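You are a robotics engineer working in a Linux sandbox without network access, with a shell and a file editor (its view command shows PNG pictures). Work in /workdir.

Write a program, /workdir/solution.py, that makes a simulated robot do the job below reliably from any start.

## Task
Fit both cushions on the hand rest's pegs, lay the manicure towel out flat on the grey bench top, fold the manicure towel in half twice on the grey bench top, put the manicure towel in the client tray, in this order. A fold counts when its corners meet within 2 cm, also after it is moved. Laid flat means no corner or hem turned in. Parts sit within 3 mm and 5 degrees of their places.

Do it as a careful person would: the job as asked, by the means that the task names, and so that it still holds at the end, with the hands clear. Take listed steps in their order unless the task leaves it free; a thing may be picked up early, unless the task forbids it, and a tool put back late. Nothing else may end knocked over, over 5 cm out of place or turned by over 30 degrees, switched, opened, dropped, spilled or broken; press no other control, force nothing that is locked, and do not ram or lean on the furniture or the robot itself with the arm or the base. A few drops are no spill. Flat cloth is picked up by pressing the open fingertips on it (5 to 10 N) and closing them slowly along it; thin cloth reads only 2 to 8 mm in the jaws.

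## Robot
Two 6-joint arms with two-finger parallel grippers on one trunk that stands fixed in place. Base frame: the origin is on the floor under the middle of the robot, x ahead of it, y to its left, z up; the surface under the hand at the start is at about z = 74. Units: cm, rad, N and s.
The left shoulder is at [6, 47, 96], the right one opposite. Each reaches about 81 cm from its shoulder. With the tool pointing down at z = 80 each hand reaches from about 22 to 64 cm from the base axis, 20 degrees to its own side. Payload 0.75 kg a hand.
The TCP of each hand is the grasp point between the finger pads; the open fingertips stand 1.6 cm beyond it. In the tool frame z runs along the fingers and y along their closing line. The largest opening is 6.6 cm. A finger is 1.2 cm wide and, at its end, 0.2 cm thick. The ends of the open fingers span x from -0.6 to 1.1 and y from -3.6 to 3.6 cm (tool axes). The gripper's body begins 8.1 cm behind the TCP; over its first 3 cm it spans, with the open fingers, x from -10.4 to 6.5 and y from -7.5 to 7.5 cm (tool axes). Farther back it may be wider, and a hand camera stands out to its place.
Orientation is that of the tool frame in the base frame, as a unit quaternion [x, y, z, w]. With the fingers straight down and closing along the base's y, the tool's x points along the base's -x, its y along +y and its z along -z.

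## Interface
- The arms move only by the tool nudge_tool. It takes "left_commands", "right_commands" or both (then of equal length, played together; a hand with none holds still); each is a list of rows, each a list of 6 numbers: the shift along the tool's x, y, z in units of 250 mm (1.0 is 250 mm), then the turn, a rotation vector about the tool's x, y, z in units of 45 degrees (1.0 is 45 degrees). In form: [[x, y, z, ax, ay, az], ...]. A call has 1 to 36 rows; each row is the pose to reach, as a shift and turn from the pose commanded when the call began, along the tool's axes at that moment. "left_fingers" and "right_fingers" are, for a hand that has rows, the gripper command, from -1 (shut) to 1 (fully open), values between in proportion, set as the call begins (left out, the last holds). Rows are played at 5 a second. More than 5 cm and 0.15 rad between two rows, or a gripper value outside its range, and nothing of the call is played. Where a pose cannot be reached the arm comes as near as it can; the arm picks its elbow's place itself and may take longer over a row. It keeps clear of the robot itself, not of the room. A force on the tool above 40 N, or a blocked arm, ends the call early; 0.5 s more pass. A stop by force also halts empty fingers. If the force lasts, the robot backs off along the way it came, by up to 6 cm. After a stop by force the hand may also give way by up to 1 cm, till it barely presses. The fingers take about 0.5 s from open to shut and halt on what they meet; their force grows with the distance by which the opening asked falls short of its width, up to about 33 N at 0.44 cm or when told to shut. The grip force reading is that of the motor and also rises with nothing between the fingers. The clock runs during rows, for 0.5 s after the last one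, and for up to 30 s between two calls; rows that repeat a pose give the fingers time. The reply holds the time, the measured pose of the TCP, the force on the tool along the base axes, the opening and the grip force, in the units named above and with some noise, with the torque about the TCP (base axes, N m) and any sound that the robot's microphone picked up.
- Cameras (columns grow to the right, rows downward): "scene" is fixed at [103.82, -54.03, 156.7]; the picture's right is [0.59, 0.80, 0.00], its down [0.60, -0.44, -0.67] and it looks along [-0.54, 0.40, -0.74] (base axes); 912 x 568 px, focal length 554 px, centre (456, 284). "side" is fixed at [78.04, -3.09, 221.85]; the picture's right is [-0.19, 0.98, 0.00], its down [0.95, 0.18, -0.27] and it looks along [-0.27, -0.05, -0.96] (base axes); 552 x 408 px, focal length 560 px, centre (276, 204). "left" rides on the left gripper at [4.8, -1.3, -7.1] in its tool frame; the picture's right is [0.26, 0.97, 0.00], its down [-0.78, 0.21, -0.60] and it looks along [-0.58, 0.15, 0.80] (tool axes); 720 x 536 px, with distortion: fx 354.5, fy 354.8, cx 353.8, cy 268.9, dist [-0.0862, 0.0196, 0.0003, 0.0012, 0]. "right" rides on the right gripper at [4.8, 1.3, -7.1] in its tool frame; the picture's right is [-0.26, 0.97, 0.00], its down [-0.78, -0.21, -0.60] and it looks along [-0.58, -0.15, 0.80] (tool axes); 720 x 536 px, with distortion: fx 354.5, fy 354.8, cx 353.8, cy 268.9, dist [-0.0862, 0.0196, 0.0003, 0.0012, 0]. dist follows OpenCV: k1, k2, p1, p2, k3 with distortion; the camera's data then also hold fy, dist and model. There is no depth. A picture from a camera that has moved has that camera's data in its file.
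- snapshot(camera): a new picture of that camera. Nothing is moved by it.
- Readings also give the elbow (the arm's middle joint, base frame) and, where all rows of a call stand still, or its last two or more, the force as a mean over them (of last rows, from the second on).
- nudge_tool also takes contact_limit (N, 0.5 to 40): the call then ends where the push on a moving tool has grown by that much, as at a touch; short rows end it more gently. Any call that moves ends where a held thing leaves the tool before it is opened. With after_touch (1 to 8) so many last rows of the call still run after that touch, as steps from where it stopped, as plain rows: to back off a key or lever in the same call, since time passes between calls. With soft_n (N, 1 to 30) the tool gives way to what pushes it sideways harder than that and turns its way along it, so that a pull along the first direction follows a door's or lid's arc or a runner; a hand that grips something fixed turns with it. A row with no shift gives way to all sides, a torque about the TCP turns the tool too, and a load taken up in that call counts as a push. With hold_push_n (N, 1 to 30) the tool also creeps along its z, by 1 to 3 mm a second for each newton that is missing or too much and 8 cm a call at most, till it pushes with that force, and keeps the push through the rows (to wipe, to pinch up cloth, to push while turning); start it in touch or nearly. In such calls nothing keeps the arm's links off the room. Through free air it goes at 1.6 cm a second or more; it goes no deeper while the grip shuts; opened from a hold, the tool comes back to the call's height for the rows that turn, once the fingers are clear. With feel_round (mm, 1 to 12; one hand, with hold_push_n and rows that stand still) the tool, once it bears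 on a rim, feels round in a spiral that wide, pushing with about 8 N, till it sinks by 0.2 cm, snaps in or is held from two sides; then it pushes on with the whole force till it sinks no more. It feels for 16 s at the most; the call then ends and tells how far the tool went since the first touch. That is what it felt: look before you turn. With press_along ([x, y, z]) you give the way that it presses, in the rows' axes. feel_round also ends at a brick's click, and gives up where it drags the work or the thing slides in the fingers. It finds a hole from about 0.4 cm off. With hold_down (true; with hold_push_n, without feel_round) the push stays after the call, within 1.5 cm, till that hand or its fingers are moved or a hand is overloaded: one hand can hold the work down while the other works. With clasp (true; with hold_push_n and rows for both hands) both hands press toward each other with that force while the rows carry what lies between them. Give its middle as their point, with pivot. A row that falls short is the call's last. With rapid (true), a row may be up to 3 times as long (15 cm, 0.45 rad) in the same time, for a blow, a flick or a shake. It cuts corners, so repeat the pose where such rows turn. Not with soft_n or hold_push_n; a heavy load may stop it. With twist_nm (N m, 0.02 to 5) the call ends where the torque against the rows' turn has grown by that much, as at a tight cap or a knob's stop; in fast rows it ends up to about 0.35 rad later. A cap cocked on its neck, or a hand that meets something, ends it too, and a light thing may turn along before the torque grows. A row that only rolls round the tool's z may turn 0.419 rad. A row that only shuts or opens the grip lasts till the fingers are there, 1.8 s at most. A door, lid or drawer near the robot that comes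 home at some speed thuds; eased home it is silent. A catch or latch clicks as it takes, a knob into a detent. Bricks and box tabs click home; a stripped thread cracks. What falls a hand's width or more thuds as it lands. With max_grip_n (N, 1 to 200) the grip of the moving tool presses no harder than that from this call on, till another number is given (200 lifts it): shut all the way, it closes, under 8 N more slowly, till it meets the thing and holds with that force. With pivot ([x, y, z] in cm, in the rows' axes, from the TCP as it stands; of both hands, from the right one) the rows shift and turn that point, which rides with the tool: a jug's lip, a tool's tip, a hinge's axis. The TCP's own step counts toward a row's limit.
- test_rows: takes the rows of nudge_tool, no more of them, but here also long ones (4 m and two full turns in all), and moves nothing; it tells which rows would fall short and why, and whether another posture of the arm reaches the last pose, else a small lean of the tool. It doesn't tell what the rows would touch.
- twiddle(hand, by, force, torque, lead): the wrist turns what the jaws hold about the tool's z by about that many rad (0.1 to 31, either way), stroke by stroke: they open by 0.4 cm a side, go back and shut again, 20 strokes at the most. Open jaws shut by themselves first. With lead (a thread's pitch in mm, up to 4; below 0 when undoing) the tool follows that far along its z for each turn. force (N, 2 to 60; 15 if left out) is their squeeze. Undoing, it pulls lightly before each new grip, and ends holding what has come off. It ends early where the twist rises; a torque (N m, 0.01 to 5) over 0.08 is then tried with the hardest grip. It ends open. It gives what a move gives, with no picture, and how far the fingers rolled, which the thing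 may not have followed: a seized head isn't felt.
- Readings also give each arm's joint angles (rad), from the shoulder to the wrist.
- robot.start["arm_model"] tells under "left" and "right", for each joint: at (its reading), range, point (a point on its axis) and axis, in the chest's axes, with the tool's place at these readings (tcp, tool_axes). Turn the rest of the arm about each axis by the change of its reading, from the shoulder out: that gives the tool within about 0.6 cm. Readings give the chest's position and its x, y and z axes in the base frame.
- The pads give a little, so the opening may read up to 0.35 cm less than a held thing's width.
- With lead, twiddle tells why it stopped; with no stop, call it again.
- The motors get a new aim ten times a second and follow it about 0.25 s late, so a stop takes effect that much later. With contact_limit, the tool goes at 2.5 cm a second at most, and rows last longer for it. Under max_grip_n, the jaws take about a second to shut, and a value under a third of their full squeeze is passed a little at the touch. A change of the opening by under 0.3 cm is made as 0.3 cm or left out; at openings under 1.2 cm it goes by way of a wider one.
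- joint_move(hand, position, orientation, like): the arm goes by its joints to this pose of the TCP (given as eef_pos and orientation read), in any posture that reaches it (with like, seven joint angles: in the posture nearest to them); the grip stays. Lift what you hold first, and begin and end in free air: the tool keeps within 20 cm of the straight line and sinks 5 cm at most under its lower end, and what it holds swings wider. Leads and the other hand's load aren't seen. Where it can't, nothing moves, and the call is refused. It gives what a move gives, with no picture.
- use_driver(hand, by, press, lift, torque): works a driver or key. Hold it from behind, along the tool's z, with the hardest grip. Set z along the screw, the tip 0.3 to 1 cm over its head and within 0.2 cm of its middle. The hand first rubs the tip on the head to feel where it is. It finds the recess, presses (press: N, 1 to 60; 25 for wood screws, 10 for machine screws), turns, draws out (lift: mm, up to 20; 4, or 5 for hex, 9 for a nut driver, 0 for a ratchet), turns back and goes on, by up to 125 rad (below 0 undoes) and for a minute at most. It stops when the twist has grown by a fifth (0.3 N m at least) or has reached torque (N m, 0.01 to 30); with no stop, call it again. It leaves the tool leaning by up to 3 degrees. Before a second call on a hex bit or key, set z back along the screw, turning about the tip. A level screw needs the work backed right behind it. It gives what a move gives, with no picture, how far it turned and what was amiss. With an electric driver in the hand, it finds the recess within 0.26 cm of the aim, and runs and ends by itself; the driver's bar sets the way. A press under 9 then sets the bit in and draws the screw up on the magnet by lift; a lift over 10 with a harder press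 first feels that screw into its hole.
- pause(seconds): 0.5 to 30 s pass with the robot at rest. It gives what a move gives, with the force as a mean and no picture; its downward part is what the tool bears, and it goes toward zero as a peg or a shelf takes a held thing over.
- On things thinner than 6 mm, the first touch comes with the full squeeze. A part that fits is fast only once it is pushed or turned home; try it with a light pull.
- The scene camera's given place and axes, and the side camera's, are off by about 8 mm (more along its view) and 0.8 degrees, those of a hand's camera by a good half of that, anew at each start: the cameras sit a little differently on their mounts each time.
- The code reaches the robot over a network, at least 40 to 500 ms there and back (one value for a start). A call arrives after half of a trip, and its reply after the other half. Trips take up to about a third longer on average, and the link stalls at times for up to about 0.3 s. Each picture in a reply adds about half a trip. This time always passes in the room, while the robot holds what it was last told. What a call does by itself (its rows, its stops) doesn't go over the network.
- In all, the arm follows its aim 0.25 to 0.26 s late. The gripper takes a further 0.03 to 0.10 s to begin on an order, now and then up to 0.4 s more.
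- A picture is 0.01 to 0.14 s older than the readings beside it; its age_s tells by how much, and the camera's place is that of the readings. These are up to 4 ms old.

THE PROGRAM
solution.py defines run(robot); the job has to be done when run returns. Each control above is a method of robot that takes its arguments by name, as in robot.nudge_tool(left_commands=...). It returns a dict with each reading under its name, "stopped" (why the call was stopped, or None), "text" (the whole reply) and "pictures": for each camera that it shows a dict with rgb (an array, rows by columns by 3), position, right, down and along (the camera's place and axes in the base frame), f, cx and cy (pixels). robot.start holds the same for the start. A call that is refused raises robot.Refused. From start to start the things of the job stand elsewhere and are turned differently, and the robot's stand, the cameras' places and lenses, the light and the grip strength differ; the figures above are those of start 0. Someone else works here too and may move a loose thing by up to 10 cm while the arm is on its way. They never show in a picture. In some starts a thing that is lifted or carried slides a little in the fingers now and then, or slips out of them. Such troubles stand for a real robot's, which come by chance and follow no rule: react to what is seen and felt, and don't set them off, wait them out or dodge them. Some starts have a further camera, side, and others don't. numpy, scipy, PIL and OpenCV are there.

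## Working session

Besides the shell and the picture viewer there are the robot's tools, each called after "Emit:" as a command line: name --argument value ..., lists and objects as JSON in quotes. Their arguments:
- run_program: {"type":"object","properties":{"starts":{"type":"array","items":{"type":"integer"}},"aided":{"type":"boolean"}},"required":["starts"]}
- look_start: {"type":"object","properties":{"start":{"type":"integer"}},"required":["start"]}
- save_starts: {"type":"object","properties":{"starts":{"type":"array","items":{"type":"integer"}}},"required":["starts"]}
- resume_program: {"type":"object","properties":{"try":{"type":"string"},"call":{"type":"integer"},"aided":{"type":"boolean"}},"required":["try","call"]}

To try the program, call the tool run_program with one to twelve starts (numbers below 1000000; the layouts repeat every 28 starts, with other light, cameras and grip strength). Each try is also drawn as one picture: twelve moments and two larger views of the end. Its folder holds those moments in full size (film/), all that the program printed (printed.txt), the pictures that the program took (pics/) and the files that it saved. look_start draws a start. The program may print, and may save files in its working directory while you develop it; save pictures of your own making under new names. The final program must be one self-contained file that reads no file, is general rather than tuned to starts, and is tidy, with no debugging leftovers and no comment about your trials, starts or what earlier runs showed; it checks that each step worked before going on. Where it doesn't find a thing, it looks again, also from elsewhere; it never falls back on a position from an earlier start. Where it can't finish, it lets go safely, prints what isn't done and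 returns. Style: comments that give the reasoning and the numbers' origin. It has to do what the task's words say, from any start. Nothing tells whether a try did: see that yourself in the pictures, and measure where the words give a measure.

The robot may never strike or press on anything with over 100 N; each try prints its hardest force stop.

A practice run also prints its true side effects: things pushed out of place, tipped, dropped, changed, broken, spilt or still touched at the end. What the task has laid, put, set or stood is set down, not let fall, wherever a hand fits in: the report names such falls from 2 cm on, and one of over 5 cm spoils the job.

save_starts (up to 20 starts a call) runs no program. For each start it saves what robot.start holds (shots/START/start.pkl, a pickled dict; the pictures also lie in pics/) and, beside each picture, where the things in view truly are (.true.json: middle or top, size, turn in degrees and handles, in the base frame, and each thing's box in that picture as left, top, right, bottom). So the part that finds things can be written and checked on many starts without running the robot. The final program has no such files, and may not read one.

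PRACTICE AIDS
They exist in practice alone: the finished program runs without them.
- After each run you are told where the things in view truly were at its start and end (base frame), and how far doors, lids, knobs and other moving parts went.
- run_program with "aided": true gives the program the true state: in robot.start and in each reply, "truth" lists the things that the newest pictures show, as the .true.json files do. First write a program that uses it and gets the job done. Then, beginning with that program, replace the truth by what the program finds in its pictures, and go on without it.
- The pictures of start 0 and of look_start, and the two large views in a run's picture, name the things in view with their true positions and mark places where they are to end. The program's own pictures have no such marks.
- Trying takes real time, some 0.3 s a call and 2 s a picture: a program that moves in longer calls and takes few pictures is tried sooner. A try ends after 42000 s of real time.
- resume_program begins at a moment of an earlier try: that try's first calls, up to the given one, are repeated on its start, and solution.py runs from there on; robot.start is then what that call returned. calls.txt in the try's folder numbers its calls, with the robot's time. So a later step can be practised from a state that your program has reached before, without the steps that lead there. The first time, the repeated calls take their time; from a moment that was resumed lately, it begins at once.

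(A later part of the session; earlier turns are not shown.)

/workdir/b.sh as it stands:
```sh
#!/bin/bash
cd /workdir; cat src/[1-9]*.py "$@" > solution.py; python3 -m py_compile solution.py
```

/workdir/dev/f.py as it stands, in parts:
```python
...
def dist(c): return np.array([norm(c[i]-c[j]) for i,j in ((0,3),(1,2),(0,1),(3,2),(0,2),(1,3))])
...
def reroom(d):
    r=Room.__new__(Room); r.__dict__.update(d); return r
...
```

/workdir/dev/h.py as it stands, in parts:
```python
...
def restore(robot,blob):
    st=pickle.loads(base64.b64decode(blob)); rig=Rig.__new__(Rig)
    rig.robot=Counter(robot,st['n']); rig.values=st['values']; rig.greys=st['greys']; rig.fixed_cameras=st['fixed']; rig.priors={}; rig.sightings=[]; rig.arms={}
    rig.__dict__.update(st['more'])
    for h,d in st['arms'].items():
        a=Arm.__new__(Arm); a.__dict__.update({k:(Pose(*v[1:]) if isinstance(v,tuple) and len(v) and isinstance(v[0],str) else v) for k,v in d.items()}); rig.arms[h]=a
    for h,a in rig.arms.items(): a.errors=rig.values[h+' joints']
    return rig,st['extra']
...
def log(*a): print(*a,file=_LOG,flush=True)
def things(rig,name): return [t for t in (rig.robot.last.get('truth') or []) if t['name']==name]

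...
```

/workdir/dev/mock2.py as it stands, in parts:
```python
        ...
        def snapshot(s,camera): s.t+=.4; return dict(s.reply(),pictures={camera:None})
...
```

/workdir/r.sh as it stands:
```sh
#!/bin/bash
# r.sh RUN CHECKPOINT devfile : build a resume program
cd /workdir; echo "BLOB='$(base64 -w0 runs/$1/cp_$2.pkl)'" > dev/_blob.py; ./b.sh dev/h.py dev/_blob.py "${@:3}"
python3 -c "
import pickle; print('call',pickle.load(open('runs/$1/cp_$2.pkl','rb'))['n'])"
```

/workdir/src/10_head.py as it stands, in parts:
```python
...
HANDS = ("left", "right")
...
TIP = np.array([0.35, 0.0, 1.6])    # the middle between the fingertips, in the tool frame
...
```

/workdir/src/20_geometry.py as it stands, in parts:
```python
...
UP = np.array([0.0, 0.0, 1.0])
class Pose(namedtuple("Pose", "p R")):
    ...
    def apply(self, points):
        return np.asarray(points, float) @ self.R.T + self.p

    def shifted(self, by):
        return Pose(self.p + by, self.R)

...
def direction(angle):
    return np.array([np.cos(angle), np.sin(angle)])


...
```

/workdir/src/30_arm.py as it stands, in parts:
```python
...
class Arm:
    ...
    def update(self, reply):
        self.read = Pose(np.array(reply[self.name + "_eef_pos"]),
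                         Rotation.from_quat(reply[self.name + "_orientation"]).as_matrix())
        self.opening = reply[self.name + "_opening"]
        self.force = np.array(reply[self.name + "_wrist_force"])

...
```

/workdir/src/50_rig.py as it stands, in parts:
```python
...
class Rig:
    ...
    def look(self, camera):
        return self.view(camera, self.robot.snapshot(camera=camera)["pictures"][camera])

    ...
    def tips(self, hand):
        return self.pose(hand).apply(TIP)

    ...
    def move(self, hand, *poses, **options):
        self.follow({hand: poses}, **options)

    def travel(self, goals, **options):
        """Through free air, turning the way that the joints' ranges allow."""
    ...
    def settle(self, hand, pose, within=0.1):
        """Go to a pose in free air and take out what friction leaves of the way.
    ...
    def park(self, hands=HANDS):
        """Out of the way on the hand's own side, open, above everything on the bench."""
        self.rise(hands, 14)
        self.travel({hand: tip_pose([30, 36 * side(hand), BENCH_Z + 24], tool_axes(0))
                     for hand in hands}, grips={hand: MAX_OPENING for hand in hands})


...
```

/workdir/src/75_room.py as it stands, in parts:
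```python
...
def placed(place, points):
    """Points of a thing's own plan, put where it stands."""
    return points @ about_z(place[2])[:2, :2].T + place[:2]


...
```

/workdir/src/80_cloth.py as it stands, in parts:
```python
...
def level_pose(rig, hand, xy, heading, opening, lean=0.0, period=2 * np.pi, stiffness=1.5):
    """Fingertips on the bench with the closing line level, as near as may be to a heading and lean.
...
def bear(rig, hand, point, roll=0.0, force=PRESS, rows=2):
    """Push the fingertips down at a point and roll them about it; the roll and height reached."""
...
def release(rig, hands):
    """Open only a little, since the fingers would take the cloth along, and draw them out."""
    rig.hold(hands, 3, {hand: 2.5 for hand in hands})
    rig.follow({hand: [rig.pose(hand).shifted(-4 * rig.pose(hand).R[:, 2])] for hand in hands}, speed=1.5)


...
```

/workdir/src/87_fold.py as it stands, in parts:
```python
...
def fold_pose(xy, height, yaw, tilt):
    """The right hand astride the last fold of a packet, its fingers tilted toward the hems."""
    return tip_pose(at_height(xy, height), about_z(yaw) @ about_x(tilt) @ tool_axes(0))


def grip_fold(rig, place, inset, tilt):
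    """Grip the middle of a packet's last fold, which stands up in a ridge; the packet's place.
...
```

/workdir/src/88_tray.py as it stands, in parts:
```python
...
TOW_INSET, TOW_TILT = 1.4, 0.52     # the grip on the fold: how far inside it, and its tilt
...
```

```bash
cd /workdir; cat src/50_rig.py | sed -n 1,253p; cat src/10_head.py
```

```text
# ---------------------------------------------------------------- moving and looking

# Spreads of what the readings get wrong.  The tool lies 2 to 6 degrees off, mostly through
# the wrist's joints; the cameras' figures are the given ones.
JOINT_PRIOR = (np.radians([0, 0, 0, 0, 0, 0, 0.7, 0]),
               np.radians([1.2, 0.8, 1.0, 2.5, 2.0, 1.7, 0.6, 0.6]))
HAND_CAMERA_PRIOR = (0, np.array([0.25, 0.25, 0.45, 0.005, 0.005, 0.005]))
FIXED_CAMERA_PRIOR = (0, np.array([0.5, 0.5, 0.9, 0.009, 0.009, 0.009]))
PLACE_PRIOR = np.array([5.0, 5.0, 0.5])
SCALES = (25, 9, 4, 2, 1)   # pixels of misfit still trusted, from coarse to fine


class Rig:
    """The robot in true poses: readings and cameras corrected by what the pictures show."""

    def __init__(self, robot):
        self.robot = robot
        self.arms = {hand: Arm(hand, robot.start) for hand in HANDS}
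        self.fixed_cameras = [c for c in robot.start["pictures"] if c not in HANDS]
        self.priors, self.sightings, self.greys = {}, [], {}
        for hand in HANDS:
            self.priors[hand + " joints"] = JOINT_PRIOR
            self.priors[hand] = HAND_CAMERA_PRIOR
        self.priors.update({camera: FIXED_CAMERA_PRIOR for camera in self.fixed_cameras})
        self.values = {name: mean + 0 * spread for name, (mean, spread) in self.priors.items()}
        self.first_views = [self.view(*item) for item in robot.start["pictures"].items()]

    # -- cameras

    def camera_at(self, view):
        """The names of the values that a view's true pose depends on, and that function."""
        name, given = view.camera, view.given
        if name not in HANDS:
            return [name], lambda values: given @ small_pose(values[name])
        arm = self.arms[name]
        q = arm.joints(given @ arm.mount.inverse())

        def pose(values):
            tool = arm.pose_at(q + arm.joint_errors(q, values[name + " joints"]))
            return tool @ arm.mount @ small_pose(values[name])
        return [name, name + " joints"], pose

    def place_view(self, view):
        view.pose = self.camera_at(view)[1](self.values)
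        return view

    def view(self, camera, picture):
        view = View(camera, picture, self.greys.get(camera))
        self.greys[camera] = view.grey
        self.place_view(view)
        if camera in HANDS:
            view.mark_fingers(self.pose(camera), self.arms[camera].opening)
        return view

    def look(self, camera):
        return self.view(camera, self.robot.snapshot(camera=camera)["pictures"][camera])

    def add_thing(self, name, place):
        self.values[name] = np.array(place, float)
        self.priors[name] = (self.values[name].copy(), PLACE_PRIOR)

    def sighting(self, view, name, shape, points):
        """The fit's term for edge points of a thing that stands on the bench."""
        names, camera = self.camera_at(view)
        whole, outermost = [np.concatenate(shape)], points[hull_distance(points, points) > -0.005]

        def misfit(values, scale):
            in_camera = camera(values).inverse() @ flat_pose(values[name])
            if scale > 8:   # far from the fit, a part's inner edge would mislead it
                return outline_misfit(whole, in_camera, outermost, scale)
            return outline_misfit(shape, in_camera, points, scale)
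        return names + [name], misfit

    def refit(self, scales=SCALES):
        robust_fit(self.sightings, self.values, self.priors, scales)
        for hand, arm in self.arms.items():
            arm.errors = self.values[hand + " joints"]

    # -- poses

    def pose(self, hand):
        arm = self.arms[hand]
        return arm.true_pose(arm.read, self.values[hand + " joints"])

    def tips(self, hand):
        return self.pose(hand).apply(TIP)

    def aim(self, hand):
        """Where a hand's next move begins: where it is, or where it presses toward."""
        arm = self.arms[hand]
        read = arm.pose_at(arm.aim) if arm.pressing else arm.read
        return arm.true_pose(read, self.values[hand + " joints"])

    def gaze(self, hand, target, heading, lean, distance):
        """The tool pose whose camera sees a point in the gap between the open fingers."""
        axes, mount = tool_axes(heading, lean), self.arms[hand].mount
        return Pose(target - axes @ (mount.p + distance * mount.R[:, 2]), axes)

    # -- moves

    def play(self, paths, grips=None, pressing=False, **options):
        """Follow equally long lists of true poses; why it was stopped, if it was."""
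        length = len(next(iter(paths.values())))
        for first in range(0, length, MAX_ROWS):
            call = {hand + "_commands": self.rows(hand, path[first:first + MAX_ROWS])
                    for hand, path in paths.items()}
            reply = self.send(call, grips if first == 0 else None, options)
            if reply["stopped"]:
                return reply["stopped"]
            for hand in paths:
                self.arms[hand].pressing = pressing
        return None

    def rows(self, hand, path):
        """Rows for true poses, each joint led by its friction in the way that it turns."""
        arm, errors = self.arms[hand], self.values[hand + " joints"]
        if not arm.pressing:
            arm.aim = arm.joints(arm.read)
        to_rows = arm.pose_at(arm.aim + arm.lag).inverse()
        rows = []
        for pose in path:
            q = arm.joints(pose)
            q = q - arm.joint_errors(q, errors)
            arm.lag = np.clip(arm.lag + 8 * (q - arm.aim), -FRICTION, FRICTION)
            arm.aim = q
            step = to_rows @ arm.pose_at(q + arm.lag)
            rows.append(np.r_[step.p / 25, rotvec(step.R) / (np.pi / 4)].tolist())
        return rows

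    def send(self, call, grips, options):
        for hand, opening in (grips or {}).items():
            call[hand + "_fingers"] = float(np.clip(2 * opening / MAX_OPENING - 1, -1, 1))
        try:
            reply = self.robot.nudge_tool(**call, **options)
        except self.robot.Refused as refusal:
            raise Failed(f"a move was refused: {refusal}") from refusal
        for arm in self.arms.values():
            arm.update(reply)
            if reply["stopped"] and arm.name + "_commands" in call:
                # A stop sets the command to where the tool is.
                arm.pressing, arm.lag = False, np.zeros(6)
        return reply

    def hold(self, hands, rows, grips=None, **options):
        """Keep the command as it is for some rows, to let fingers or cloth come to rest."""
        return self.send({hand + "_commands": [[0.0] * 6] * rows for hand in hands}, grips, options)

    def grip(self, hand, opening, **options):
        self.hold([hand], 2, {hand: opening}, **options)

    def paths(self, routes, speed):
        """Rows along each hand's list of poses, in step, starting and ending gently."""
        routes = {hand: [self.aim(hand)] + list(route) for hand, route in routes.items()}
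        legs = np.max([[max(norm(b.p - a.p) / min(speed, ROW_SHIFT),
                            norm(rotvec(a.R.T @ b.R)) / ROW_TURN, 1e-3)
                        for a, b in zip(route, route[1:])] for route in routes.values()], axis=0)
        ends = np.r_[0, np.cumsum(legs)]
        count = int(np.ceil(ends[-1])) + 2 * (ends[-1] > 2)
        pace = np.minimum(np.minimum(np.arange(1, count + 1), np.arange(count, 0, -1)) / 3, 1)
        marks = np.interp(ends[-1] * np.cumsum(pace) / pace.sum(), ends, np.arange(len(ends)))
        index = np.minimum(marks.astype(int), len(legs) - 1)
        return {hand: [route[i].towards(route[i + 1], mark - i) for i, mark in zip(index, marks)]
                for hand, route in routes.items()}

    def follow(self, routes, speed=ROW_SHIFT, **options):
        """Straight lines through lists of poses, at `speed` cm a row.

        A call also stops where cloth leaves the fingers.  The move then goes on from there;
        whether something is still held is for the caller to read off the jaws.
        """
        for _ in range(4):
            paths = self.paths(routes, speed)
            stopped = self.play(paths, **options)
            if not stopped:
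                return
            if "left the tool" not in stopped:
                break
            done = np.argmin(sum(norm([pose.p for pose in path] - self.pose(hand).p)
                                 for hand, path in paths.items()))
            routes = {hand: path[done + 1:] or path[-1:] for hand, path in paths.items()}
        raise Failed(f"a move was stopped: {stopped}")

    def move(self, hand, *poses, **options):
        self.follow({hand: poses}, **options)

    def travel(self, goals, **options):
        """Through free air, turning the way that the joints' ranges allow."""
        routes = {}
        for hand, goal in goals.items():
            arm, start = self.arms[hand], self.aim(hand)
            q0, q1 = arm.joints(start), arm.joints(goal)
            routes[hand] = []
            for share in np.linspace(0, 1, 7)[1:]:
                by_joints = arm.pose_at(q0 + share * (q1 - q0))
                straight = Pose(start.p + share * (goal.p - start.p), by_joints.R)
                routes[hand].append(straight if arm.ease(straight) > 0 else by_joints)
        self.follow(routes, **options)

    def settle(self, hand, pose, within=0.1):
        """Go to a pose in free air and take out what friction leaves of the way.

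        The height may be three times as far off: the shoulder has the most friction.
        """
        for _ in range(6):
            if norm((self.pose(hand).p - pose.p) / [1, 1, 3]) < within:
                return
            self.move(hand, pose, speed=1.5)

    def rise(self, hands, height, **options):
        """Straight up until the fingertips are at least this high over the bench."""
        lifts = {hand: BENCH_Z + height - self.aim(hand).apply(TIP)[2] for hand in hands}
        routes = {hand: [self.aim(hand).shifted(lift * UP)]
                  for hand, lift in lifts.items() if lift > 0.3}
        if routes:
            self.follow(routes, **options)

    def park(self, hands=HANDS):
        """Out of the way on the hand's own side, open, above everything on the bench."""
        self.rise(hands, 14)
        self.travel({hand: tip_pose([30, 36 * side(hand), BENCH_Z + 24], tool_axes(0))
                     for hand in hands}, grips={hand: MAX_OPENING for hand in hands})


def side(hand):
    return 1 if hand == "left" else -1


def other(hand):
    return "right" if hand == "left" else "left"


def bearing(rig, hand, point):
    """The heading from a hand's shoulder to a point."""
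    return angle_of(np.asarray(point)[:2] - rig.arms[hand].shoulder[:2])


def hand_points(opening):
    """Points on the fingers and on the underside of the gripper's body (given), tool frame."""
    points = [grid(np.linspace(-10.4, 6.5, 8), np.linspace(-7.5, 7.5, 7), [-8.1])]
    for z in np.linspace(1.6, -6.5, 7):
        back = 1.6 - z      # the taper of the fingertips, carried on
        outer = opening / 2 + 0.18 + 0.43 * back
        points.append(grid([-0.14 - 0.34 * back, 0.86 + 0.2 * back], [-outer, outer], [z]))
    return np.concatenate(points)


def clearance(pose, opening, obstacles):
    """The least distance from a hand to boxes, each given by its place, half sizes and height."""
    points = pose.apply(hand_points(opening))
    return min([10.0] + [box_distance(flat_pose(place).inverse().apply(points), [*half, height]).min()
                         for place, half, height in obstacles])


"""Fit two cushions on a hand rest, spread a towel, fold it twice and put it in the tray.

Units are cm, rad and N unless a name says degrees; all places are in the base frame.
"""
from collections import namedtuple
from itertools import chain

import cv2
import numpy as np
from scipy.ndimage import distance_transform_edt, gaussian_filter1d, map_coordinates
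from scipy.spatial.transform import Rotation

HANDS = ("left", "right")
BENCH_Z = 74.0          # given height of the work surface
MAX_OPENING = 6.6       # given
TIP = np.array([0.35, 0.0, 1.6])    # the middle between the fingertips, in the tool frame

# Sizes of the things, measured in close pictures of them.
REST_HALF = (9.0, 3.2)  # half length and half width over the legs
PLATE_TOP = 5.0         # the plate's height over the bench
PEG_HEIGHT = 1.2
SEAT_OFFSET = 4.5       # from the rest's middle to the middle of each pair of pegs
CUSHION = (8.6, 5.2, 3.6)
TOWEL_LONG, TOWEL_SHORT = 39.8, 27.6
TRAY_HALF = (14.0, 11.0)
TRAY_RIM, TRAY_FLOOR = 2.2, 0.4


class Failed(Exception):
    """A step did not work; the text says what was seen."""


MISHAPS = (Failed, ValueError)  # numpy raises the latter where an outline has no points
```

```bash
cd /workdir; tail -42 runs/085_start10/solution.py | cut -c1-220 | grep -v ^BLOB; cut -c1-170 runs/085_start10/log.txt; grep -h gripped runs/08[69]*/log.txt | tr '\n' ' '
```

```text
    return g
survey_strip=lenient(survey_strip); survey_packet=lenient(survey_packet)
def start_over(rig,room,trouble):
    log('OVER',trouble); tw(rig,'over')
    if rig.robot.__dict__.get('t',0)>LIMIT[0]-520: raise Abort()
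def rest_of(rig,room,stage=0,x=None):
    if stage<1: x=flatten(rig,room); checkpoint(rig,"flat",room=vars(room),sheet=tuple(x[0]),edges=x[1])
    if stage<2: x=first_fold(rig,room,*x); checkpoint(rig,"strip",room=vars(room),strip=tuple(x))
    if stage<3: x=second_fold(rig,x); checkpoint(rig,"packet",room=vars(room),packet=tuple(x))
    x=put_in_tray(rig,room,x); checkpoint(rig,"intray",room=vars(room),packet=tuple(x))
    put_tray_back(rig,room,x); rig.park(); tw(rig,'end')
def about_x(a): return Rotation.from_rotvec([a,0,0]).as_matrix()
def peek(rig,tag,place,h=0.5):
    try: return survey_packet(rig,place,h)
    except Failed as e: log('peek',e); return _LAST[0]
def fold_pose(xy,h,yaw,tilt):
    return tip_pose(at_height(xy,h), about_z(yaw)@about_x(tilt)@tool_axes(0))
@guarded
def run(robot):
    rig,x=restore(robot,BLOB); room=reroom(x['room']); strip=Patch(*x['strip'])
    pinch_strip(rig, strip, 5.3); tw(rig, "  pinched")
    upright = strip_pinches(strip.place, np.radians(-3))
    station = lift_fold(rig, upright, strip.place[2] + np.pi / 2, 24, pull=1.3)
    end = strip.place[:2] - [0, 10.5]
    lay(rig, lambda distance, height: station(end + [0, distance], height, np.pi / 2, tilt=38),18.6, ramp=11, over=1.2, end=1.0)
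    log([rig.tips(h) for h in HANDS]); L=rig.tips('left')[:2]
    release(rig, ['left']); rig.move('left',rig.pose('left').shifted([0,9,9]),speed=2); rig.park(['left']); tw(rig,'left off')
    xy=rig.tips('right')[:2]; out=np.array([0,-1.]); yaw=0
    rig.move('right',fold_pose(xy+0.7*out,4.6,yaw,1.15),speed=1.0); tw(rig,'tilted')
    rig.move('right',fold_pose(xy+2.5*out,1.3,yaw,0.75),speed=1.0); tw(rig,'down')
    release(rig,['right']); tw(rig,'released')
    packet=peek(rig,'',np.r_[end+[0,7],0]); yaw=packet.place[2]; out=direction(yaw-np.pi/2)
    xy=placed(packet.place,np.array([1.6-packet.half[0],0.7-packet.half[1]]))
    p=fold_pose(xy,1.2,yaw,0.0); log(rig.arms['right'].ease(p))
    rig.travel({'right':p.shifted(-5*p.R[:,2])},grips={'right':4.0},max_grip_n=33)
    rig.settle('right',p.shifted(-2*p.R[:,2]),0.2); rig.move('right',p,speed=0.5); log(rig.tips('right')); rig.look('right')
    rig.hold(['right'],3,{'right':0},max_grip_n=33); tw(rig,'gripped')
    rig.move('right',fold_pose(xy+0.5*out,2.5,yaw,0.5),fold_pose(xy+1.5*out,4.6,yaw,1.15),speed=1.5); tw(rig,'tilted')
    q=fold_pose(xy+3*out,1.4,yaw,0.75); rig.move('right',q,speed=1.5); tw(rig,'down')
    release(rig,['right']); tw(rig,'released')
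    packet=peek(rig,'',packet.place)
    look_down(rig,{'right':(placed(packet.place,np.array([0,7])),packet.place[2]+np.pi/2)},22)
  ease 0.21 [np.float64(0.568303967612251), np.float64(0.35326934268226484)]
  press left [ 0.02 -0.    0.61] level 0.3 roll 0.4 head -181 lean 20
  press right [0.05 0.08 0.45] level 0.3 roll 0.2 head -1 lean 10
  hover 0.35
  shut ('left', 'right') [0.45, 0.3]
  pinched n341 t506 w275 jaws 0.45 0.30 | (46.2 -21.5 0.2) (46.2 14.1 0.1) (45.9 14.4 0.1) (46.0 -21.6 0.1) open 0.46 top 2.5 D 0.24 0.42 35.60 36.00 35.90 35.70
  hanging n345 t514 w333 jaws 0.35 0.30 | (47.2 -3.5 6.3) (47.0 -1.1 7.0) (46.3 -2.8 6.4) (46.9 -3.5 6.0) open 0.06 top 25.8 D 0.42 1.93 2.51 1.00 1.14 2.60
  lay start n349 t520 w378 jaws 0.35 0.29 | (46.4 13.5 1.9) (46.9 14.6 3.6) (45.0 13.5 1.9) (46.2 13.6 1.5) open 0.07 top 20.8 D 0.46 2.78 2.09 1.27 1.40 2.43
  laid n352 t525 w436 jaws 0.34 0.34 | (43.9 3.2 0.2) (43.8 4.1 0.1) (42.4 4.6 0.1) (43.0 4.3 0.1) open 0.25 top 2.5 D 1.42 1.49 0.91 0.67 2.05 0.82
[array([ 33.84, -14.31,  75.2 ]), array([ 45.2 , -13.94,  75.29])]
left off n358 t539 w541 jaws 6.54 0.37 | (44.7 3.2 0.1) (44.7 4.1 0.1) (43.4 4.7 0.1) (44.0 4.3 0.1) open 0.26 top 2.2 D 1.30 1.43 0.90 0.72 1.98 0.73
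tilted n360 t541 w558 jaws 6.54 0.29 | (45.5 1.9 0.1) (45.6 2.7 0.1) (44.3 3.3 0.1) (44.9 2.9 0.1) open 0.25 top 5.0 D 1.17 1.43 0.81 0.72 1.84 0.73
down n362 t543 w572 jaws 6.54 0.30 | (45.9 1.0 0.1) (46.1 1.6 0.1) (44.9 2.4 0.1) (45.4 1.9 0.1) open 0.26 top 2.3 D 1.03 1.44 0.63 0.71 1.72 0.76
released n365 t546 w587 jaws 6.54 2.51 | (45.9 1.0 0.1) (46.1 1.7 0.1) (44.8 2.4 0.1) (45.4 2.0 0.1) open 0.26 top 2.4 D 1.12 1.48 0.73 0.72 1.78 0.76
  patch [39.16 -8.01] 3.4 [14.05 20.14] 555 [-0.71 -0.25  0.01  0.18  0.6 ] flaw 0.60
packet n369 t550 w596 jaws 6.54 6.59 | (45.9 1.0 0.1) (46.1 1.7 0.1) (44.8 2.4 0.1) (45.4 2.0 0.1) open 0.26 top 2.4 D 1.12 1.48 0.73 0.72 1.78 0.76
1.839037914052125
[ 34.18 -17.71  75.16]
gripped n375 t558 w625 jaws 6.54 0.38 | (45.7 0.8 0.1) (45.5 1.4 0.1) (44.4 2.2 0.2) (45.2 1.7 0.1) open 0.25 top 2.6 D 1.03 1.36 0.63 0.95 1.91 0.42
tilted n377 t562 w655 jaws 6.54 0.34 | (45.4 -0.3 0.2) (45.2 0.3 0.2) (44.1 1.1 0.2) (44.8 0.7 0.1) open 0.25 top 4.9 D 1.17 1.36 0.63 0.81 1.91 0.57
down n379 t564 w672 jaws 6.54 0.32 | (44.8 -0.6 0.2) (44.5 -0.1 0.3) (43.4 0.7 0.2) (44.2 0.3 0.2) open 0.27 top 2.4 D 1.08 1.36 0.59 0.89 1.91 0.51
released n382 t567 w683 jaws 6.54 2.53 | (44.9 -0.6 0.2) (44.6 -0.1 0.2) (43.5 0.7 0.2) (44.3 0.3 0.1) open 0.27 top 2.4 D 1.09 1.36 0.58 0.90 1.91 0.51
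  patch [ 38.65 -10.48] 7.8 [13.91 20.32] 552 [-0.38 -0.19 -0.01  0.28  0.45] flaw 0.43
packet n386 t572 w693 jaws 6.54 6.56 | (44.9 -0.6 0.2) (44.6 -0.1 0.2) (43.5 0.7 0.2) (44.3 0.3 0.1) open 0.27 top 2.4 D 1.09 1.36 0.58 0.90 1.91 0.51
  gripped [-0.    0.15 -0.04] 0.42   gripped [0.25 0.22 0.05] 0.38   gripped [-0.05  0.07  0.06] 0.35   gripped [ 0.   -0.01  0.01] 0.38   gripped [-0.07 -0.01  0.02] 0.38   gripped [0.13 0.08 0.09] 0.36   gripped [-0.12 -0.01  0.01] 0.35   gripped [ 0.2  -0.09  0.06] 0.44   gripped [ 0.   -0.23 -0.05] 0.19   gripped [-0.04 -0.07 -0.06] 0.19   gripped [-0.15 -0.02 -0.21] 0.43   gripped [ 0.01  0.06 -0.09] 0.4   gripped [-0.05 -0.12 -0.06] 0.5   gripped [0.09 0.17 0.01] 0.5   gripped [-0.19  0.03 -0.2 ] 0.52   gripped [0.07 0.06 0.14] 0.47 
```

```bash
cd /workdir; cp -r src old/src_089; cat > solution.py <<'E'
import time
def run(robot):
    t=time.time()
    for _ in range(6): robot.snapshot(camera='scene')
    print('wall',t%10000,time.time()%10000)
E
for s in 62 67 76 78 79; do grep -E "checkpoint (strip|packet)|^packet before grip" runs/089_start$s/log.txt | cut -c1-44 | tr '\n' ';'; echo; done
```

```text
== checkpoint strip call 422;packet before grip n472 t875 w4416 jaws 6.60;== checkpoint packet call 483;packet before grip n488 t906 w4497 jaws 6.60;
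== checkpoint strip call 463;packet before grip n515 t858 w4234 jaws 6.58;== checkpoint packet call 526;packet before grip n531 t886 w4324 jaws 6.58;
== checkpoint strip call 421;packet before grip n472 t693 w3680 jaws 6.53;== checkpoint packet call 483;packet before grip n488 t718 w3760 jaws 6.53;
== checkpoint strip call 455;packet before grip n509 t822 w4122 jaws 6.54;== checkpoint packet call 520;packet before grip n525 t851 w4207 jaws 6.54;
== checkpoint strip call 489;packet before grip n534 t855 w4357 jaws 6.55;== checkpoint packet call 545;packet before grip n550 t882 w4439 jaws 6.55;
```

Emit:
resume_program --try "089_start76" --call 1 --aided true

```text
start 76: the program ran to its end; ended at 3 s after 6 calls; force stops 0; side effects: none; picture: runs/090_start76/film.png
truly, at the start (base frame, cm): cushion middle [36.1, 24.8, 75.8], turned 91.0 degrees; cushion middle [37.6, 4.5, 75.8], turned 2.0 degrees; manicure towel middle [40.0, -16.9, 76.1], its own corners [[40.9, -8.8, 74.1], [29.5, -14.5, 74.1], [45.6, -21.6, 74.1], [43.2, -10.3, 75.3]], 24% lying open; grey bench top top [53.0, -10.0, 74.0], turned -90.0 degrees; tray top [53.7, -35.9, 74.4], turned -86.0 degrees; hand rest middle [49.0, 24.5, 77.1], turned -90.0 degrees; client tray middle [53.7, -35.9, 75.1], turned -86.0 degrees
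truly, at the end (base frame, cm): cushion middle [36.1, 24.8, 75.8], turned 91.0 degrees; cushion middle [37.6, 4.5, 75.8], turned 2.0 degrees; manicure towel middle [40.0, -16.9, 76.1], its own corners [[40.9, -8.8, 74.1], [29.5, -14.5, 74.1], [45.6, -21.6, 74.1], [43.2, -10.3, 75.3]], 24% lying open; grey bench top top [53.0, -10.0, 74.0], turned -90.0 degrees; tray top [53.7, -35.9, 74.4], turned -86.0 degrees; hand rest middle [49.0, 24.5, 77.1], turned -90.0 degrees; client tray middle [53.7, -35.9, 75.1], turned -86.0 degrees
wall 8336.486982107162 8341.62498497963
```

Emit:
resume_program --try "089_start62" --call 1 --aided true

```text
start 62: the program ran to its end; ended at 7 s after 6 calls; force stops 0; side effects: none; picture: runs/091_start62/film.png
truly, at the start (base frame, cm): cushion middle [35.4, 38.2, 75.8], turned 82.0 degrees; cushion middle [42.7, 25.5, 75.8], turned 124.0 degrees; manicure towel middle [53.3, -9.3, 76.0], its own corners [[53.7, -2.3, 74.1], [43.0, -7.1, 74.1], [60.0, -18.7, 74.1], [55.7, -2.6, 76.1]], 26% lying open; grey bench top top [58.0, -5.0, 74.0], turned -90.0 degrees; tray top [58.2, -34.2, 74.4], turned -63.0 degrees; hand rest middle [54.0, 29.5, 77.1], turned -90.0 degrees
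truly, at the end (base frame, cm): cushion middle [35.4, 38.2, 75.8], turned 82.0 degrees; cushion middle [42.7, 25.5, 75.8], turned 124.0 degrees; manicure towel middle [53.3, -9.3, 76.0], its own corners [[53.7, -2.3, 74.1], [43.0, -7.1, 74.1], [60.0, -18.7, 74.1], [55.7, -2.6, 76.1]], 26% lying open; grey bench top top [58.0, -5.0, 74.0], turned -90.0 degrees; tray top [58.2, -34.2, 74.4], turned -63.0 degrees; client tray middle [58.2, -34.2, 75.1], turned -63.0 degrees; hand rest middle [54.0, 29.5, 77.1], turned -90.0 degrees
wall 8376.603141069412 8385.383305549622
```

```bash
cd /workdir; sed -n 460,474p runs/089_start76/calls.txt | cut -c1-60; grep -E "^  laid|^packet|patch" runs/089_start76/log.txt | tail -12 | cut -c1-190; cat src/30_arm.py | sed -n 1,50p
cat > dev/x.py <<'E'
def rel(rig,tag):
    rig.look('side' if 'side' in rig.fixed_cameras else 'scene'); t=things(rig,'manicure towel')
    c=np.array(t[0]['own_corners']); d=(c-c.mean(0))
    log('%-12s n%d jaws %.2f %.2f'%(tag,rig.robot.n,*[rig.arms[h].opening for h in HANDS]),c.mean(0)[:2],' '.join('(%+.1f %+.1f %+.1f)'%tuple(p) for p in d),'max %.2f top %.1f'%(dist(c).max(),t[0]['top_z']-74))
def begin(robot):
    rig,x=restore(robot,BLOB); room=reroom(x['room'])
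    for a in rig.arms.values(): a.update(robot.start); a.pressing=False
    rig.robot.n=472
    return rig,room
E
```

```text
460 671.0 s nudge_tool
461 671.0 s snapshot
462 675.4 s nudge_tool
463 676.3 s nudge_tool
464 676.4 s snapshot
465 678.2 s nudge_tool
466 679.8 s nudge_tool
467 682.1 s nudge_tool
468 682.9 s nudge_tool
469 690.2 s nudge_tool
470 692.8 s nudge_tool
471 692.9 s snapshot
472 693.0 s snapshot
473 694.8 s nudge_tool
474 696.4 s nudge_tool
  laid n413 t607 w3198 jaws 0.23 0.23 | (45.4 -28.1 0.1) (45.4 10.7 0.3) (45.0 11.3 0.1) (45.2 -28.4 0.1) open 0.47 top 2.2 D 0.36 0.75 38.80 39.70 39.40 39.10
  patch [39.94 -5.31] 1.5 [14.09 39.49] 1405 [-0.25 -0.2   0.    0.16  0.2 ] flaw 0.25
  laid n464 t676 w3638 jaws 0.36 0.36 | (43.5 0.8 0.2) (43.8 2.1 0.5) (42.9 3.1 0.2) (42.5 2.5 0.1) open 0.25 top 2.6 D 1.97 1.38 1.37 0.73 2.38 1.42
  patch [38.97 -6.94] -3.3 [14.3  19.88] 498 [-0.61 -0.21 -0.02  0.5   0.57] flaw 0.57
packet before grip n472 t693 w3680 jaws 6.53 6.53 | (44.3 0.6 0.2) (45.0 1.8 0.5) (44.4 2.8 0.1) (43.6 2.6 0.1) open 0.26 top 2.3 D 2.12 1.23 1.42 0.82 2.20 1.66
  patch [ 38.67 -11.88] 0.8 [14.12 20.51] 605 [-0.56 -0.21  0.01  0.16  0.27] flaw 0.37
packet est 1.45 n483 t712 w3748 jaws 6.53 6.60 | (43.7 -3.2 0.1) (44.0 -2.5 0.5) (43.5 -1.4 0.2) (43.0 -1.4 0.1) open 0.26 top 2.3 D 1.93 1.24 0.86 0.51 1.81 1.54
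  patch [ 38.17 -11.62] 0.4 [14.26 20.06] 516 [-0.49 -0.31  0.02  0.22  0.27] flaw 0.48
packet before grip n488 t718 w3760 jaws 6.53 6.60 | (43.7 -3.2 0.1) (44.0 -2.5 0.5) (43.5 -1.4 0.2) (43.0 -1.4 0.1) open 0.26 top 2.3 D 1.93 1.24 0.86 0.51 1.81 1.54
  patch [ 48.5  -48.67] 22.8 [14.12 20.22] 585 [-0.29 -0.23  0.    0.15  0.23] flaw 0.28
packet est 2.01 n500 t738 w3833 jaws 6.53 6.60 | (49.7 -37.0 0.5) (50.7 -37.4 1.0) (50.2 -36.7 0.7) (49.7 -36.7 0.7) open 0.27 top 2.4 D 0.36 0.91 1.19 0.50 0.62 1.26
  laid n611 t923 w4951 jaws 0.23 0.26 | (27.3 14.7 2.8) (45.2 -17.9 0.1) (28.1 -31.8 1.3) (46.6 -1.0 1.3) open 0.54 top 2.8
# ---------------------------------------------------------------- the arms

# How far each joint (waist to wrist roll) stays behind its command, a little under the dead
# band that the joint readings show, so that making up for it does not overshoot.
FRICTION = np.array([0.0025, 0.016, 0.004, 0.002, 0.003, 0.002])
ROW_SHIFT, ROW_TURN = 3.2, 0.10     # the limits of 5 cm and 0.15 rad, less room for FRICTION
MAX_ROWS = 36
# The robot keeps these outermost points of a gripper's body in front of its own stand, whose
# face is at x = 18.3 up to z = 86 (found with test_rows).
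BODY = np.array([[-11.9, 0, -8.1], [6.5, 0, -8.1], [0, 7.5, -8.1], [0, -7.5, -8.1]])
STAND_X, STAND_Z = 18.3, 86.0


class Arm:
    """Closed-form kinematics of one arm, and the state of its command."""

    def __init__(self, name, start):
        self.name = name
        model = start["arm_model"][name]
        points = np.array(model["point"])
        self.shoulder = points[1] + start["chest position"]
        upper = points[3] - points[1]
        self.upper, self.fore = norm(upper), norm(points[5] - points[3])
        self.hand = norm(model["tcp"] - points[5])
        self.bend = np.arctan2(norm(upper[:2]), upper[2]) - model["at"][1]
        self.limits = np.delete(np.array(model["range"]), 2, axis=0)
        self.update(start)
        self.mount = self.read.inverse() @ camera_pose(start["pictures"][name])
        self.aim = self.joints(self.read)   # the joint readings last asked for
        self.lag = np.zeros(6)              # what the command adds to them against friction
        self.errors = np.zeros(8)           # of its readings, as last fitted (see joint_errors)
        self.pressing = False               # True while something keeps the tool from its aim

    def update(self, reply):
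        self.read = Pose(np.array(reply[self.name + "_eef_pos"]),
                         Rotation.from_quat(reply[self.name + "_orientation"]).as_matrix())
        self.opening = reply[self.name + "_opening"]
        self.force = np.array(reply[self.name + "_wrist_force"])

    def links(self, q):
        """Elbow, wrist and tool pose at joint angles q."""
        plane = about_z(q[0])
        elbow = self.shoulder + self.upper * plane @ about_y(q[1] + self.bend)[:, 2]
        forearm = plane @ about_y(q[1] + q[2])
        wrist = elbow + self.fore * forearm[:, 2]
        axes = forearm @ about_z(q[3]) @ about_y(q[4]) @ about_z(q[5])
        return elbow, wrist, Pose(wrist + self.hand * axes[:, 2], axes)

    def pose_at(self, q):
        return self.links(q)[2]
```

```bash
cd /workdir; cat > dev/x1.py <<'E'
def tow(rig,place,steps,tag):
    start,out=rig.tips('right')[:2],direction(place[2]-np.pi/2)
    for g,h,t in steps:
        rig.move('right',fold_pose(start+g*out,h,place[2],t),speed=2); rel(rig,'%s %.0f'%(tag,g))
    return place+np.r_[(steps[-1][0]-0.5)*out,0]
@guarded
def run(robot):
    rig,room=begin(robot); rel(rig,'start')
    place=grip_fold(rig,np.array([38.97,-6.94,-0.06]),TOW_INSET,TOW_TILT); rel(rig,'gripped')
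    place=tow(rig,place,[(4,2.7,.52),(9,4.6,.52),(13,1.5,.52)],'V1')
    release(rig,['right']); rel(rig,'released')
    place=grip_fold(rig,place,TOW_INSET,TOW_TILT); rel(rig,'gripped')
    pose=level_pose(rig,'left',placed(place,np.array([0.5,4.5])),place[2]-np.pi/2,6.6,period=np.pi,stiffness=5)
    log('left lean',np.degrees(np.arccos(-pose.R[2,2])),pose.R[:,1])
    rig.travel({'left':pose.shifted(7*UP)},grips={'left':6.6}); rig.settle('left',pose.shifted(2*UP),0.3); rig.move('left',pose.shifted(0.9*UP),speed=0.4)
    bear(rig,'left',pose.apply(TIP),force=2,rows=8); log(rig.tips('left')); rel(rig,'pressed')
    place=tow(rig,place,[(1.5,1.3,.52),(3,1.3,.52),(4.5,1.3,.52)],'V2'); log(rig.tips('left'),rig.tips('right'))
    rig.move('left',rig.pose('left').shifted(5*UP),speed=1); rel(rig,'left off'); rig.park(['left'])
    release(rig,['right']); rel(rig,'released')
E
./r.sh 089_start76 packet dev/f.py dev/x.py dev/x1.py
```

```text
call 483
```

Emit:
resume_program --try "089_start76" --call 472 --aided true

```text
start 76: the program ran to its end; ended at 743 s after 45 calls; force stops 0; side effects: none; picture: runs/092_start76/film.png
truly, at the start (base frame, cm): cushion middle [36.1, 24.8, 75.8], turned 91.0 degrees; cushion middle [37.6, 4.5, 75.8], turned 2.0 degrees; manicure towel middle [40.0, -16.9, 76.1], its own corners [[40.9, -8.8, 74.1], [29.5, -14.5, 74.1], [45.6, -21.6, 74.1], [43.2, -10.3, 75.3]], 24% lying open; grey bench top top [53.0, -10.0, 74.0], turned -90.0 degrees; tray top [53.7, -35.9, 74.4], turned -86.0 degrees; hand rest middle [49.0, 24.5, 77.1], turned -90.0 degrees; client tray middle [53.7, -35.9, 75.1], turned -86.0 degrees
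truly, at the end (base frame, cm): cushion middle [49.1, 28.9, 80.8], turned 90.0 degrees; cushion middle [49.1, 19.9, 80.8], turned -90.0 degrees; manicure towel middle [37.2, -24.4, 74.4], its own corners [[43.2, -15.8, 74.1], [43.4, -15.1, 74.6], [42.7, -14.2, 74.2], [42.3, -14.3, 74.1]], 25% lying open; grey bench top top [53.0, -10.0, 74.0], turned -90.0 degrees; tray top [48.2, -49.3, 74.4], turned -152.0 degrees; client tray middle [48.2, -49.3, 75.1], turned -152.0 degrees; hand rest middle [49.0, 24.5, 77.1], turned -90.0 degrees
```

```bash
cd /workdir; cut -c1-170 runs/092_start76/log.txt
```

```text
start        n473 jaws 6.53 6.53 [44.32  1.95] (-0.0 -1.3 -0.0) (+0.7 -0.1 +0.3) (+0.1 +0.9 -0.1) (-0.7 +0.7 -0.1) max 2.20 top 2.3
  patch [39.01 -6.91] -2.4 [14.17 19.88] 545 [-0.63 -0.29 -0.07  0.32  0.33] flaw 0.39
packet before grip n476 t694 w3483 jaws 6.53 6.53 | (44.3 0.6 0.2) (45.0 1.8 0.5) (44.4 2.8 0.1) (43.6 2.6 0.1) open 0.26 top 2.3 D 2.12 1.23 1.42 0.82 2.20 1.66
  gripped [ 0.13 -0.09  0.08] 0.43
gripped      n481 jaws 6.53 0.43 [44.32  2.02] (-0.0 -1.3 -0.0) (+0.7 -0.1 +0.3) (+0.1 +0.9 -0.1) (-0.7 +0.6 -0.1) max 2.20 top 2.4
V1 4         n483 jaws 6.53 0.40 [43.38 -1.53] (+0.0 -1.3 -0.0) (+0.6 -0.2 +0.2) (+0.0 +0.8 -0.0) (-0.7 +0.6 -0.2) max 2.10 top 3.6
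V1 9         n485 jaws 6.53 0.40 [42.7  -7.25] (+0.1 -1.2 -0.0) (+0.6 -0.2 +0.2) (+0.0 +0.8 -0.0) (-0.7 +0.5 -0.2) max 2.10 top 5.5
V1 13        n487 jaws 6.53 0.40 [ 42.27 -10.05] (+0.1 -1.2 -0.0) (+0.6 -0.1 +0.2) (-0.1 +0.9 -0.0) (-0.7 +0.6 -0.2) max 2.11 top 3.2
released     n490 jaws 6.53 2.51 [ 42.27 -10.  ] (+0.1 -1.3 -0.0) (+0.6 -0.1 +0.2) (-0.1 +0.8 -0.0) (-0.7 +0.6 -0.2) max 2.11 top 2.6
  patch [ 37.62 -19.59] 3.5 [14.19 19.97] 550 [-0.52 -0.25 -0.    0.13  0.18] flaw 0.30
packet before grip n494 t712 w3551 jaws 6.53 6.57 | (42.4 -11.3 0.2) (42.9 -10.1 0.5) (42.2 -9.2 0.2) (41.6 -9.4 0.1) open 0.26 top 2.6 D 2.06 1.18 1.33 0.64 2.11 1.53
  gripped [-0.06 -0.18 -0.06] 0.43
gripped      n499 jaws 6.53 0.43 [ 42.27 -10.05] (+0.1 -1.2 -0.0) (+0.6 -0.1 +0.2) (-0.1 +0.9 -0.0) (-0.7 +0.6 -0.2) max 2.11 top 3.1
left lean 45.00000000000001 [0.92 0.4  0.  ]
[ 38.1  -15.38  75.2 ]
pressed      n504 jaws 6.53 0.43 [ 42.5  -10.32] (+0.2 -1.3 -0.2) (+0.6 -0.2 +0.3) (-0.1 +0.8 -0.0) (-0.7 +0.6 -0.2) max 2.12 top 3.1
V2 2         n506 jaws 6.53 0.43 [ 42.5  -10.38] (+0.2 -1.2 -0.4) (+0.6 -0.2 +0.2) (-0.1 +0.8 +0.4) (-0.7 +0.7 -0.3) max 2.17 top 3.3
V2 3         n508 jaws 6.53 0.43 [ 41.85 -11.47] (+0.2 -1.2 -0.5) (+0.5 -0.0 +0.4) (-0.1 +0.7 +0.6) (-0.6 +0.6 -0.5) max 2.23 top 3.4
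V2 4         n510 jaws 6.57 0.43 [ 41.8 -13.4] (+0.2 -1.2 -0.2) (+0.6 +0.0 +0.3) (-0.1 +0.7 +0.0) (-0.7 +0.5 -0.2) max 1.93 top 3.4
[ 37.83 -15.6   75.26] [ 38.61 -32.78  75.37]
left off     n512 jaws 6.53 0.43 [ 42.9  -14.82] (+0.3 -1.0 -0.2) (+0.5 -0.3 +0.3) (-0.2 +0.6 -0.0) (-0.6 +0.6 -0.2) max 1.84 top 3.3
released     n517 jaws 6.53 2.51 [ 42.9  -14.85] (+0.3 -1.0 -0.2) (+0.5 -0.3 +0.3) (-0.2 +0.6 -0.0) (-0.6 +0.5 -0.2) max 1.75 top 2.7
```

```bash
cd /workdir; cat > dev/x2.py <<'E'
def wring(rig,place,x,y,force,steps,opening=6.6,lean=0.45):
    place=grip_fold(rig,place,TOW_INSET,TOW_TILT)
    pose=level_pose(rig,'left',placed(place,np.array([x,y])),place[2]-np.pi/2,opening,lean=lean,stiffness=5)
    log('left lean',np.degrees(np.arccos(-pose.R[2,2])),pose.R[:,1])
    rig.travel({'left':pose.shifted(6*UP)},grips={'left':opening}); rig.settle('left',pose.shifted(2*UP),0.3); rig.move('left',pose.shifted(0.9*UP),speed=0.4)
    bear(rig,'left',pose.apply(TIP),force=force,rows=8); log(rig.tips('left')-pose.apply(TIP)); rel(rig,'pressed')
    start,out=rig.tips('right')[:2],direction(place[2]-np.pi/2)
    for g in steps:
        rig.move('right',fold_pose(start+g*out,1.3,place[2],TOW_TILT),speed=1.0); rel(rig,'tow %.0f'%g)
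    log(rig.tips('left')-pose.apply(TIP),rig.tips('right')[:2]-start)
    rig.move('left',rig.pose('left').shifted(5*UP),speed=1); rel(rig,'left off')
    release(rig,['right']); rel(rig,'released')
    return place+np.r_[(steps[-1]-0.5)*out,0]
@guarded
def run(robot):
    rig,room=begin(robot)
    wring(rig,np.array([38.97,-6.94,-0.06]),2.6,1.0,4,[3,6,9,12])
E
./r.sh 089_start76 packet dev/f.py dev/x.py dev/x2.py
```

```text
call 483
```

Emit:
resume_program --try "089_start76" --call 472 --aided true

```text
start 76: the program ran to its end; ended at 723 s after 26 calls; force stops 0; side effects: none; picture: runs/093_start76/film.png
truly, at the start (base frame, cm): cushion middle [36.1, 24.8, 75.8], turned 91.0 degrees; cushion middle [37.6, 4.5, 75.8], turned 2.0 degrees; manicure towel middle [40.0, -16.9, 76.1], its own corners [[40.9, -8.8, 74.1], [29.5, -14.5, 74.1], [45.6, -21.6, 74.1], [43.2, -10.3, 75.3]], 24% lying open; grey bench top top [53.0, -10.0, 74.0], turned -90.0 degrees; tray top [53.7, -35.9, 74.4], turned -86.0 degrees; hand rest middle [49.0, 24.5, 77.1], turned -90.0 degrees; client tray middle [53.7, -35.9, 75.1], turned -86.0 degrees
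truly, at the end (base frame, cm): cushion middle [49.1, 28.9, 80.8], turned 90.0 degrees; cushion middle [49.1, 19.9, 80.8], turned -90.0 degrees; manicure towel middle [37.3, -18.6, 74.4], its own corners [[43.7, -10.1, 74.1], [43.1, -9.0, 74.5], [43.3, -8.5, 74.2], [42.8, -8.6, 74.1]], 25% lying open; grey bench top top [53.0, -10.0, 74.0], turned -90.0 degrees; tray top [48.2, -49.3, 74.4], turned -152.0 degrees; client tray middle [48.2, -49.3, 75.1], turned -152.0 degrees; hand rest middle [49.0, 24.5, 77.1], turned -90.0 degrees
```

```bash
cd /workdir; cut -c1-150 $(ls -d runs/09*_start76 | tail -1)/log.txt
```

```text
  patch [39.12 -6.77] -3.1 [14.2  19.95] 534 [-0.62 -0.29 -0.03  0.33  0.34] flaw 0.38
packet before grip n475 t694 w3 jaws 6.53 6.53 | (44.3 0.6 0.2) (45.0 1.8 0.5) (44.4 2.8 0.1) (43.6 2.6 0.1) open 0.26 top 2.3 D 2.12 1.23 1.42 0.82 2
  gripped [0.14 0.08 0.24] 0.4
left lean 40.000000000000014 [ 1.   -0.05  0.  ]
[ 0.14 -0.2   1.13]
pressed      n485 jaws 6.53 0.40 [44.32  2.12] (-0.0 -1.3 -0.0) (+0.7 -0.1 +0.3) (+0.1 +0.9 -0.1) (-0.7 +0.6 -0.1) max 2.20 top 2.7
tow 3        n487 jaws 6.53 0.40 [42.55  1.67] (+0.6 -1.3 -0.1) (+0.4 +0.1 +0.2) (-0.1 +0.7 -0.0) (-0.8 +0.4 -0.0) max 2.14 top 3.5
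tow 6        n489 jaws 6.53 0.40 [42.62 -2.23] (+0.7 -1.1 -0.5) (-0.5 +0.2 +0.5) (+0.3 +0.4 +0.3) (-0.4 +0.4 -0.4) max 2.03 top 3.2
tow 9        n491 jaws 6.57 0.43 [43.   -5.75] (+0.5 -1.0 -0.3) (-0.1 +0.2 +0.8) (+0.0 +0.5 -0.1) (-0.4 +0.3 -0.3) max 1.73 top 3.0
tow 12       n493 jaws 6.53 0.40 [43.23 -9.03] (+0.5 -1.1 -0.1) (-0.1 +0.0 +0.3) (+0.1 +0.6 -0.0) (-0.4 +0.4 -0.1) max 1.75 top 2.9
[-0.28 -0.15  0.77] [ -0.41 -12.33]
left off     n495 jaws 6.53 0.40 [43.23 -9.07] (+0.5 -1.0 -0.1) (-0.1 +0.1 +0.3) (+0.1 +0.6 -0.0) (-0.4 +0.4 -0.1) max 1.66 top 2.9
released     n498 jaws 6.53 2.51 [43.23 -9.05] (+0.5 -1.0 -0.1) (-0.1 +0.1 +0.3) (+0.1 +0.6 -0.0) (-0.4 +0.5 -0.1) max 1.75 top 2.7
```

```bash
cd /workdir; sed -i 's/wring(rig,np.array(\[38.97,-6.94,-0.06\]).*/wring(rig,np.array([38.97,-6.94,-0.06]),2.6,0.0,10,[4,8,12,14])/' dev/x2.py; ./r.sh 089_start76 packet dev/f.py dev/x.py dev/x2.py
```

```text
call 483
```

Emit:
resume_program --try "089_start76" --call 472 --aided true

```text
start 76: the program ran to its end; ended at 723 s after 26 calls; force stops 0; side effects: none; picture: runs/094_start76/film.png
truly, at the start (base frame, cm): cushion middle [36.1, 24.8, 75.8], turned 91.0 degrees; cushion middle [37.6, 4.5, 75.8], turned 2.0 degrees; manicure towel middle [40.0, -16.9, 76.1], its own corners [[40.9, -8.8, 74.1], [29.5, -14.5, 74.1], [45.6, -21.6, 74.1], [43.2, -10.3, 75.3]], 24% lying open; grey bench top top [53.0, -10.0, 74.0], turned -90.0 degrees; tray top [53.7, -35.9, 74.4], turned -86.0 degrees; hand rest middle [49.0, 24.5, 77.1], turned -90.0 degrees; client tray middle [53.7, -35.9, 75.1], turned -86.0 degrees
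truly, at the end (base frame, cm): cushion middle [49.1, 28.9, 80.8], turned 90.0 degrees; cushion middle [49.1, 19.9, 80.8], turned -90.0 degrees; manicure towel middle [37.1, -20.3, 74.4], its own corners [[43.5, -12.0, 74.1], [43.0, -10.8, 74.5], [43.3, -10.4, 74.1], [42.6, -10.5, 74.1]], 25% lying open; grey bench top top [53.0, -10.0, 74.0], turned -90.0 degrees; tray top [48.2, -49.3, 74.4], turned -152.0 degrees; client tray middle [48.2, -49.3, 75.1], turned -152.0 degrees; hand rest middle [49.0, 24.5, 77.1], turned -90.0 degrees
```

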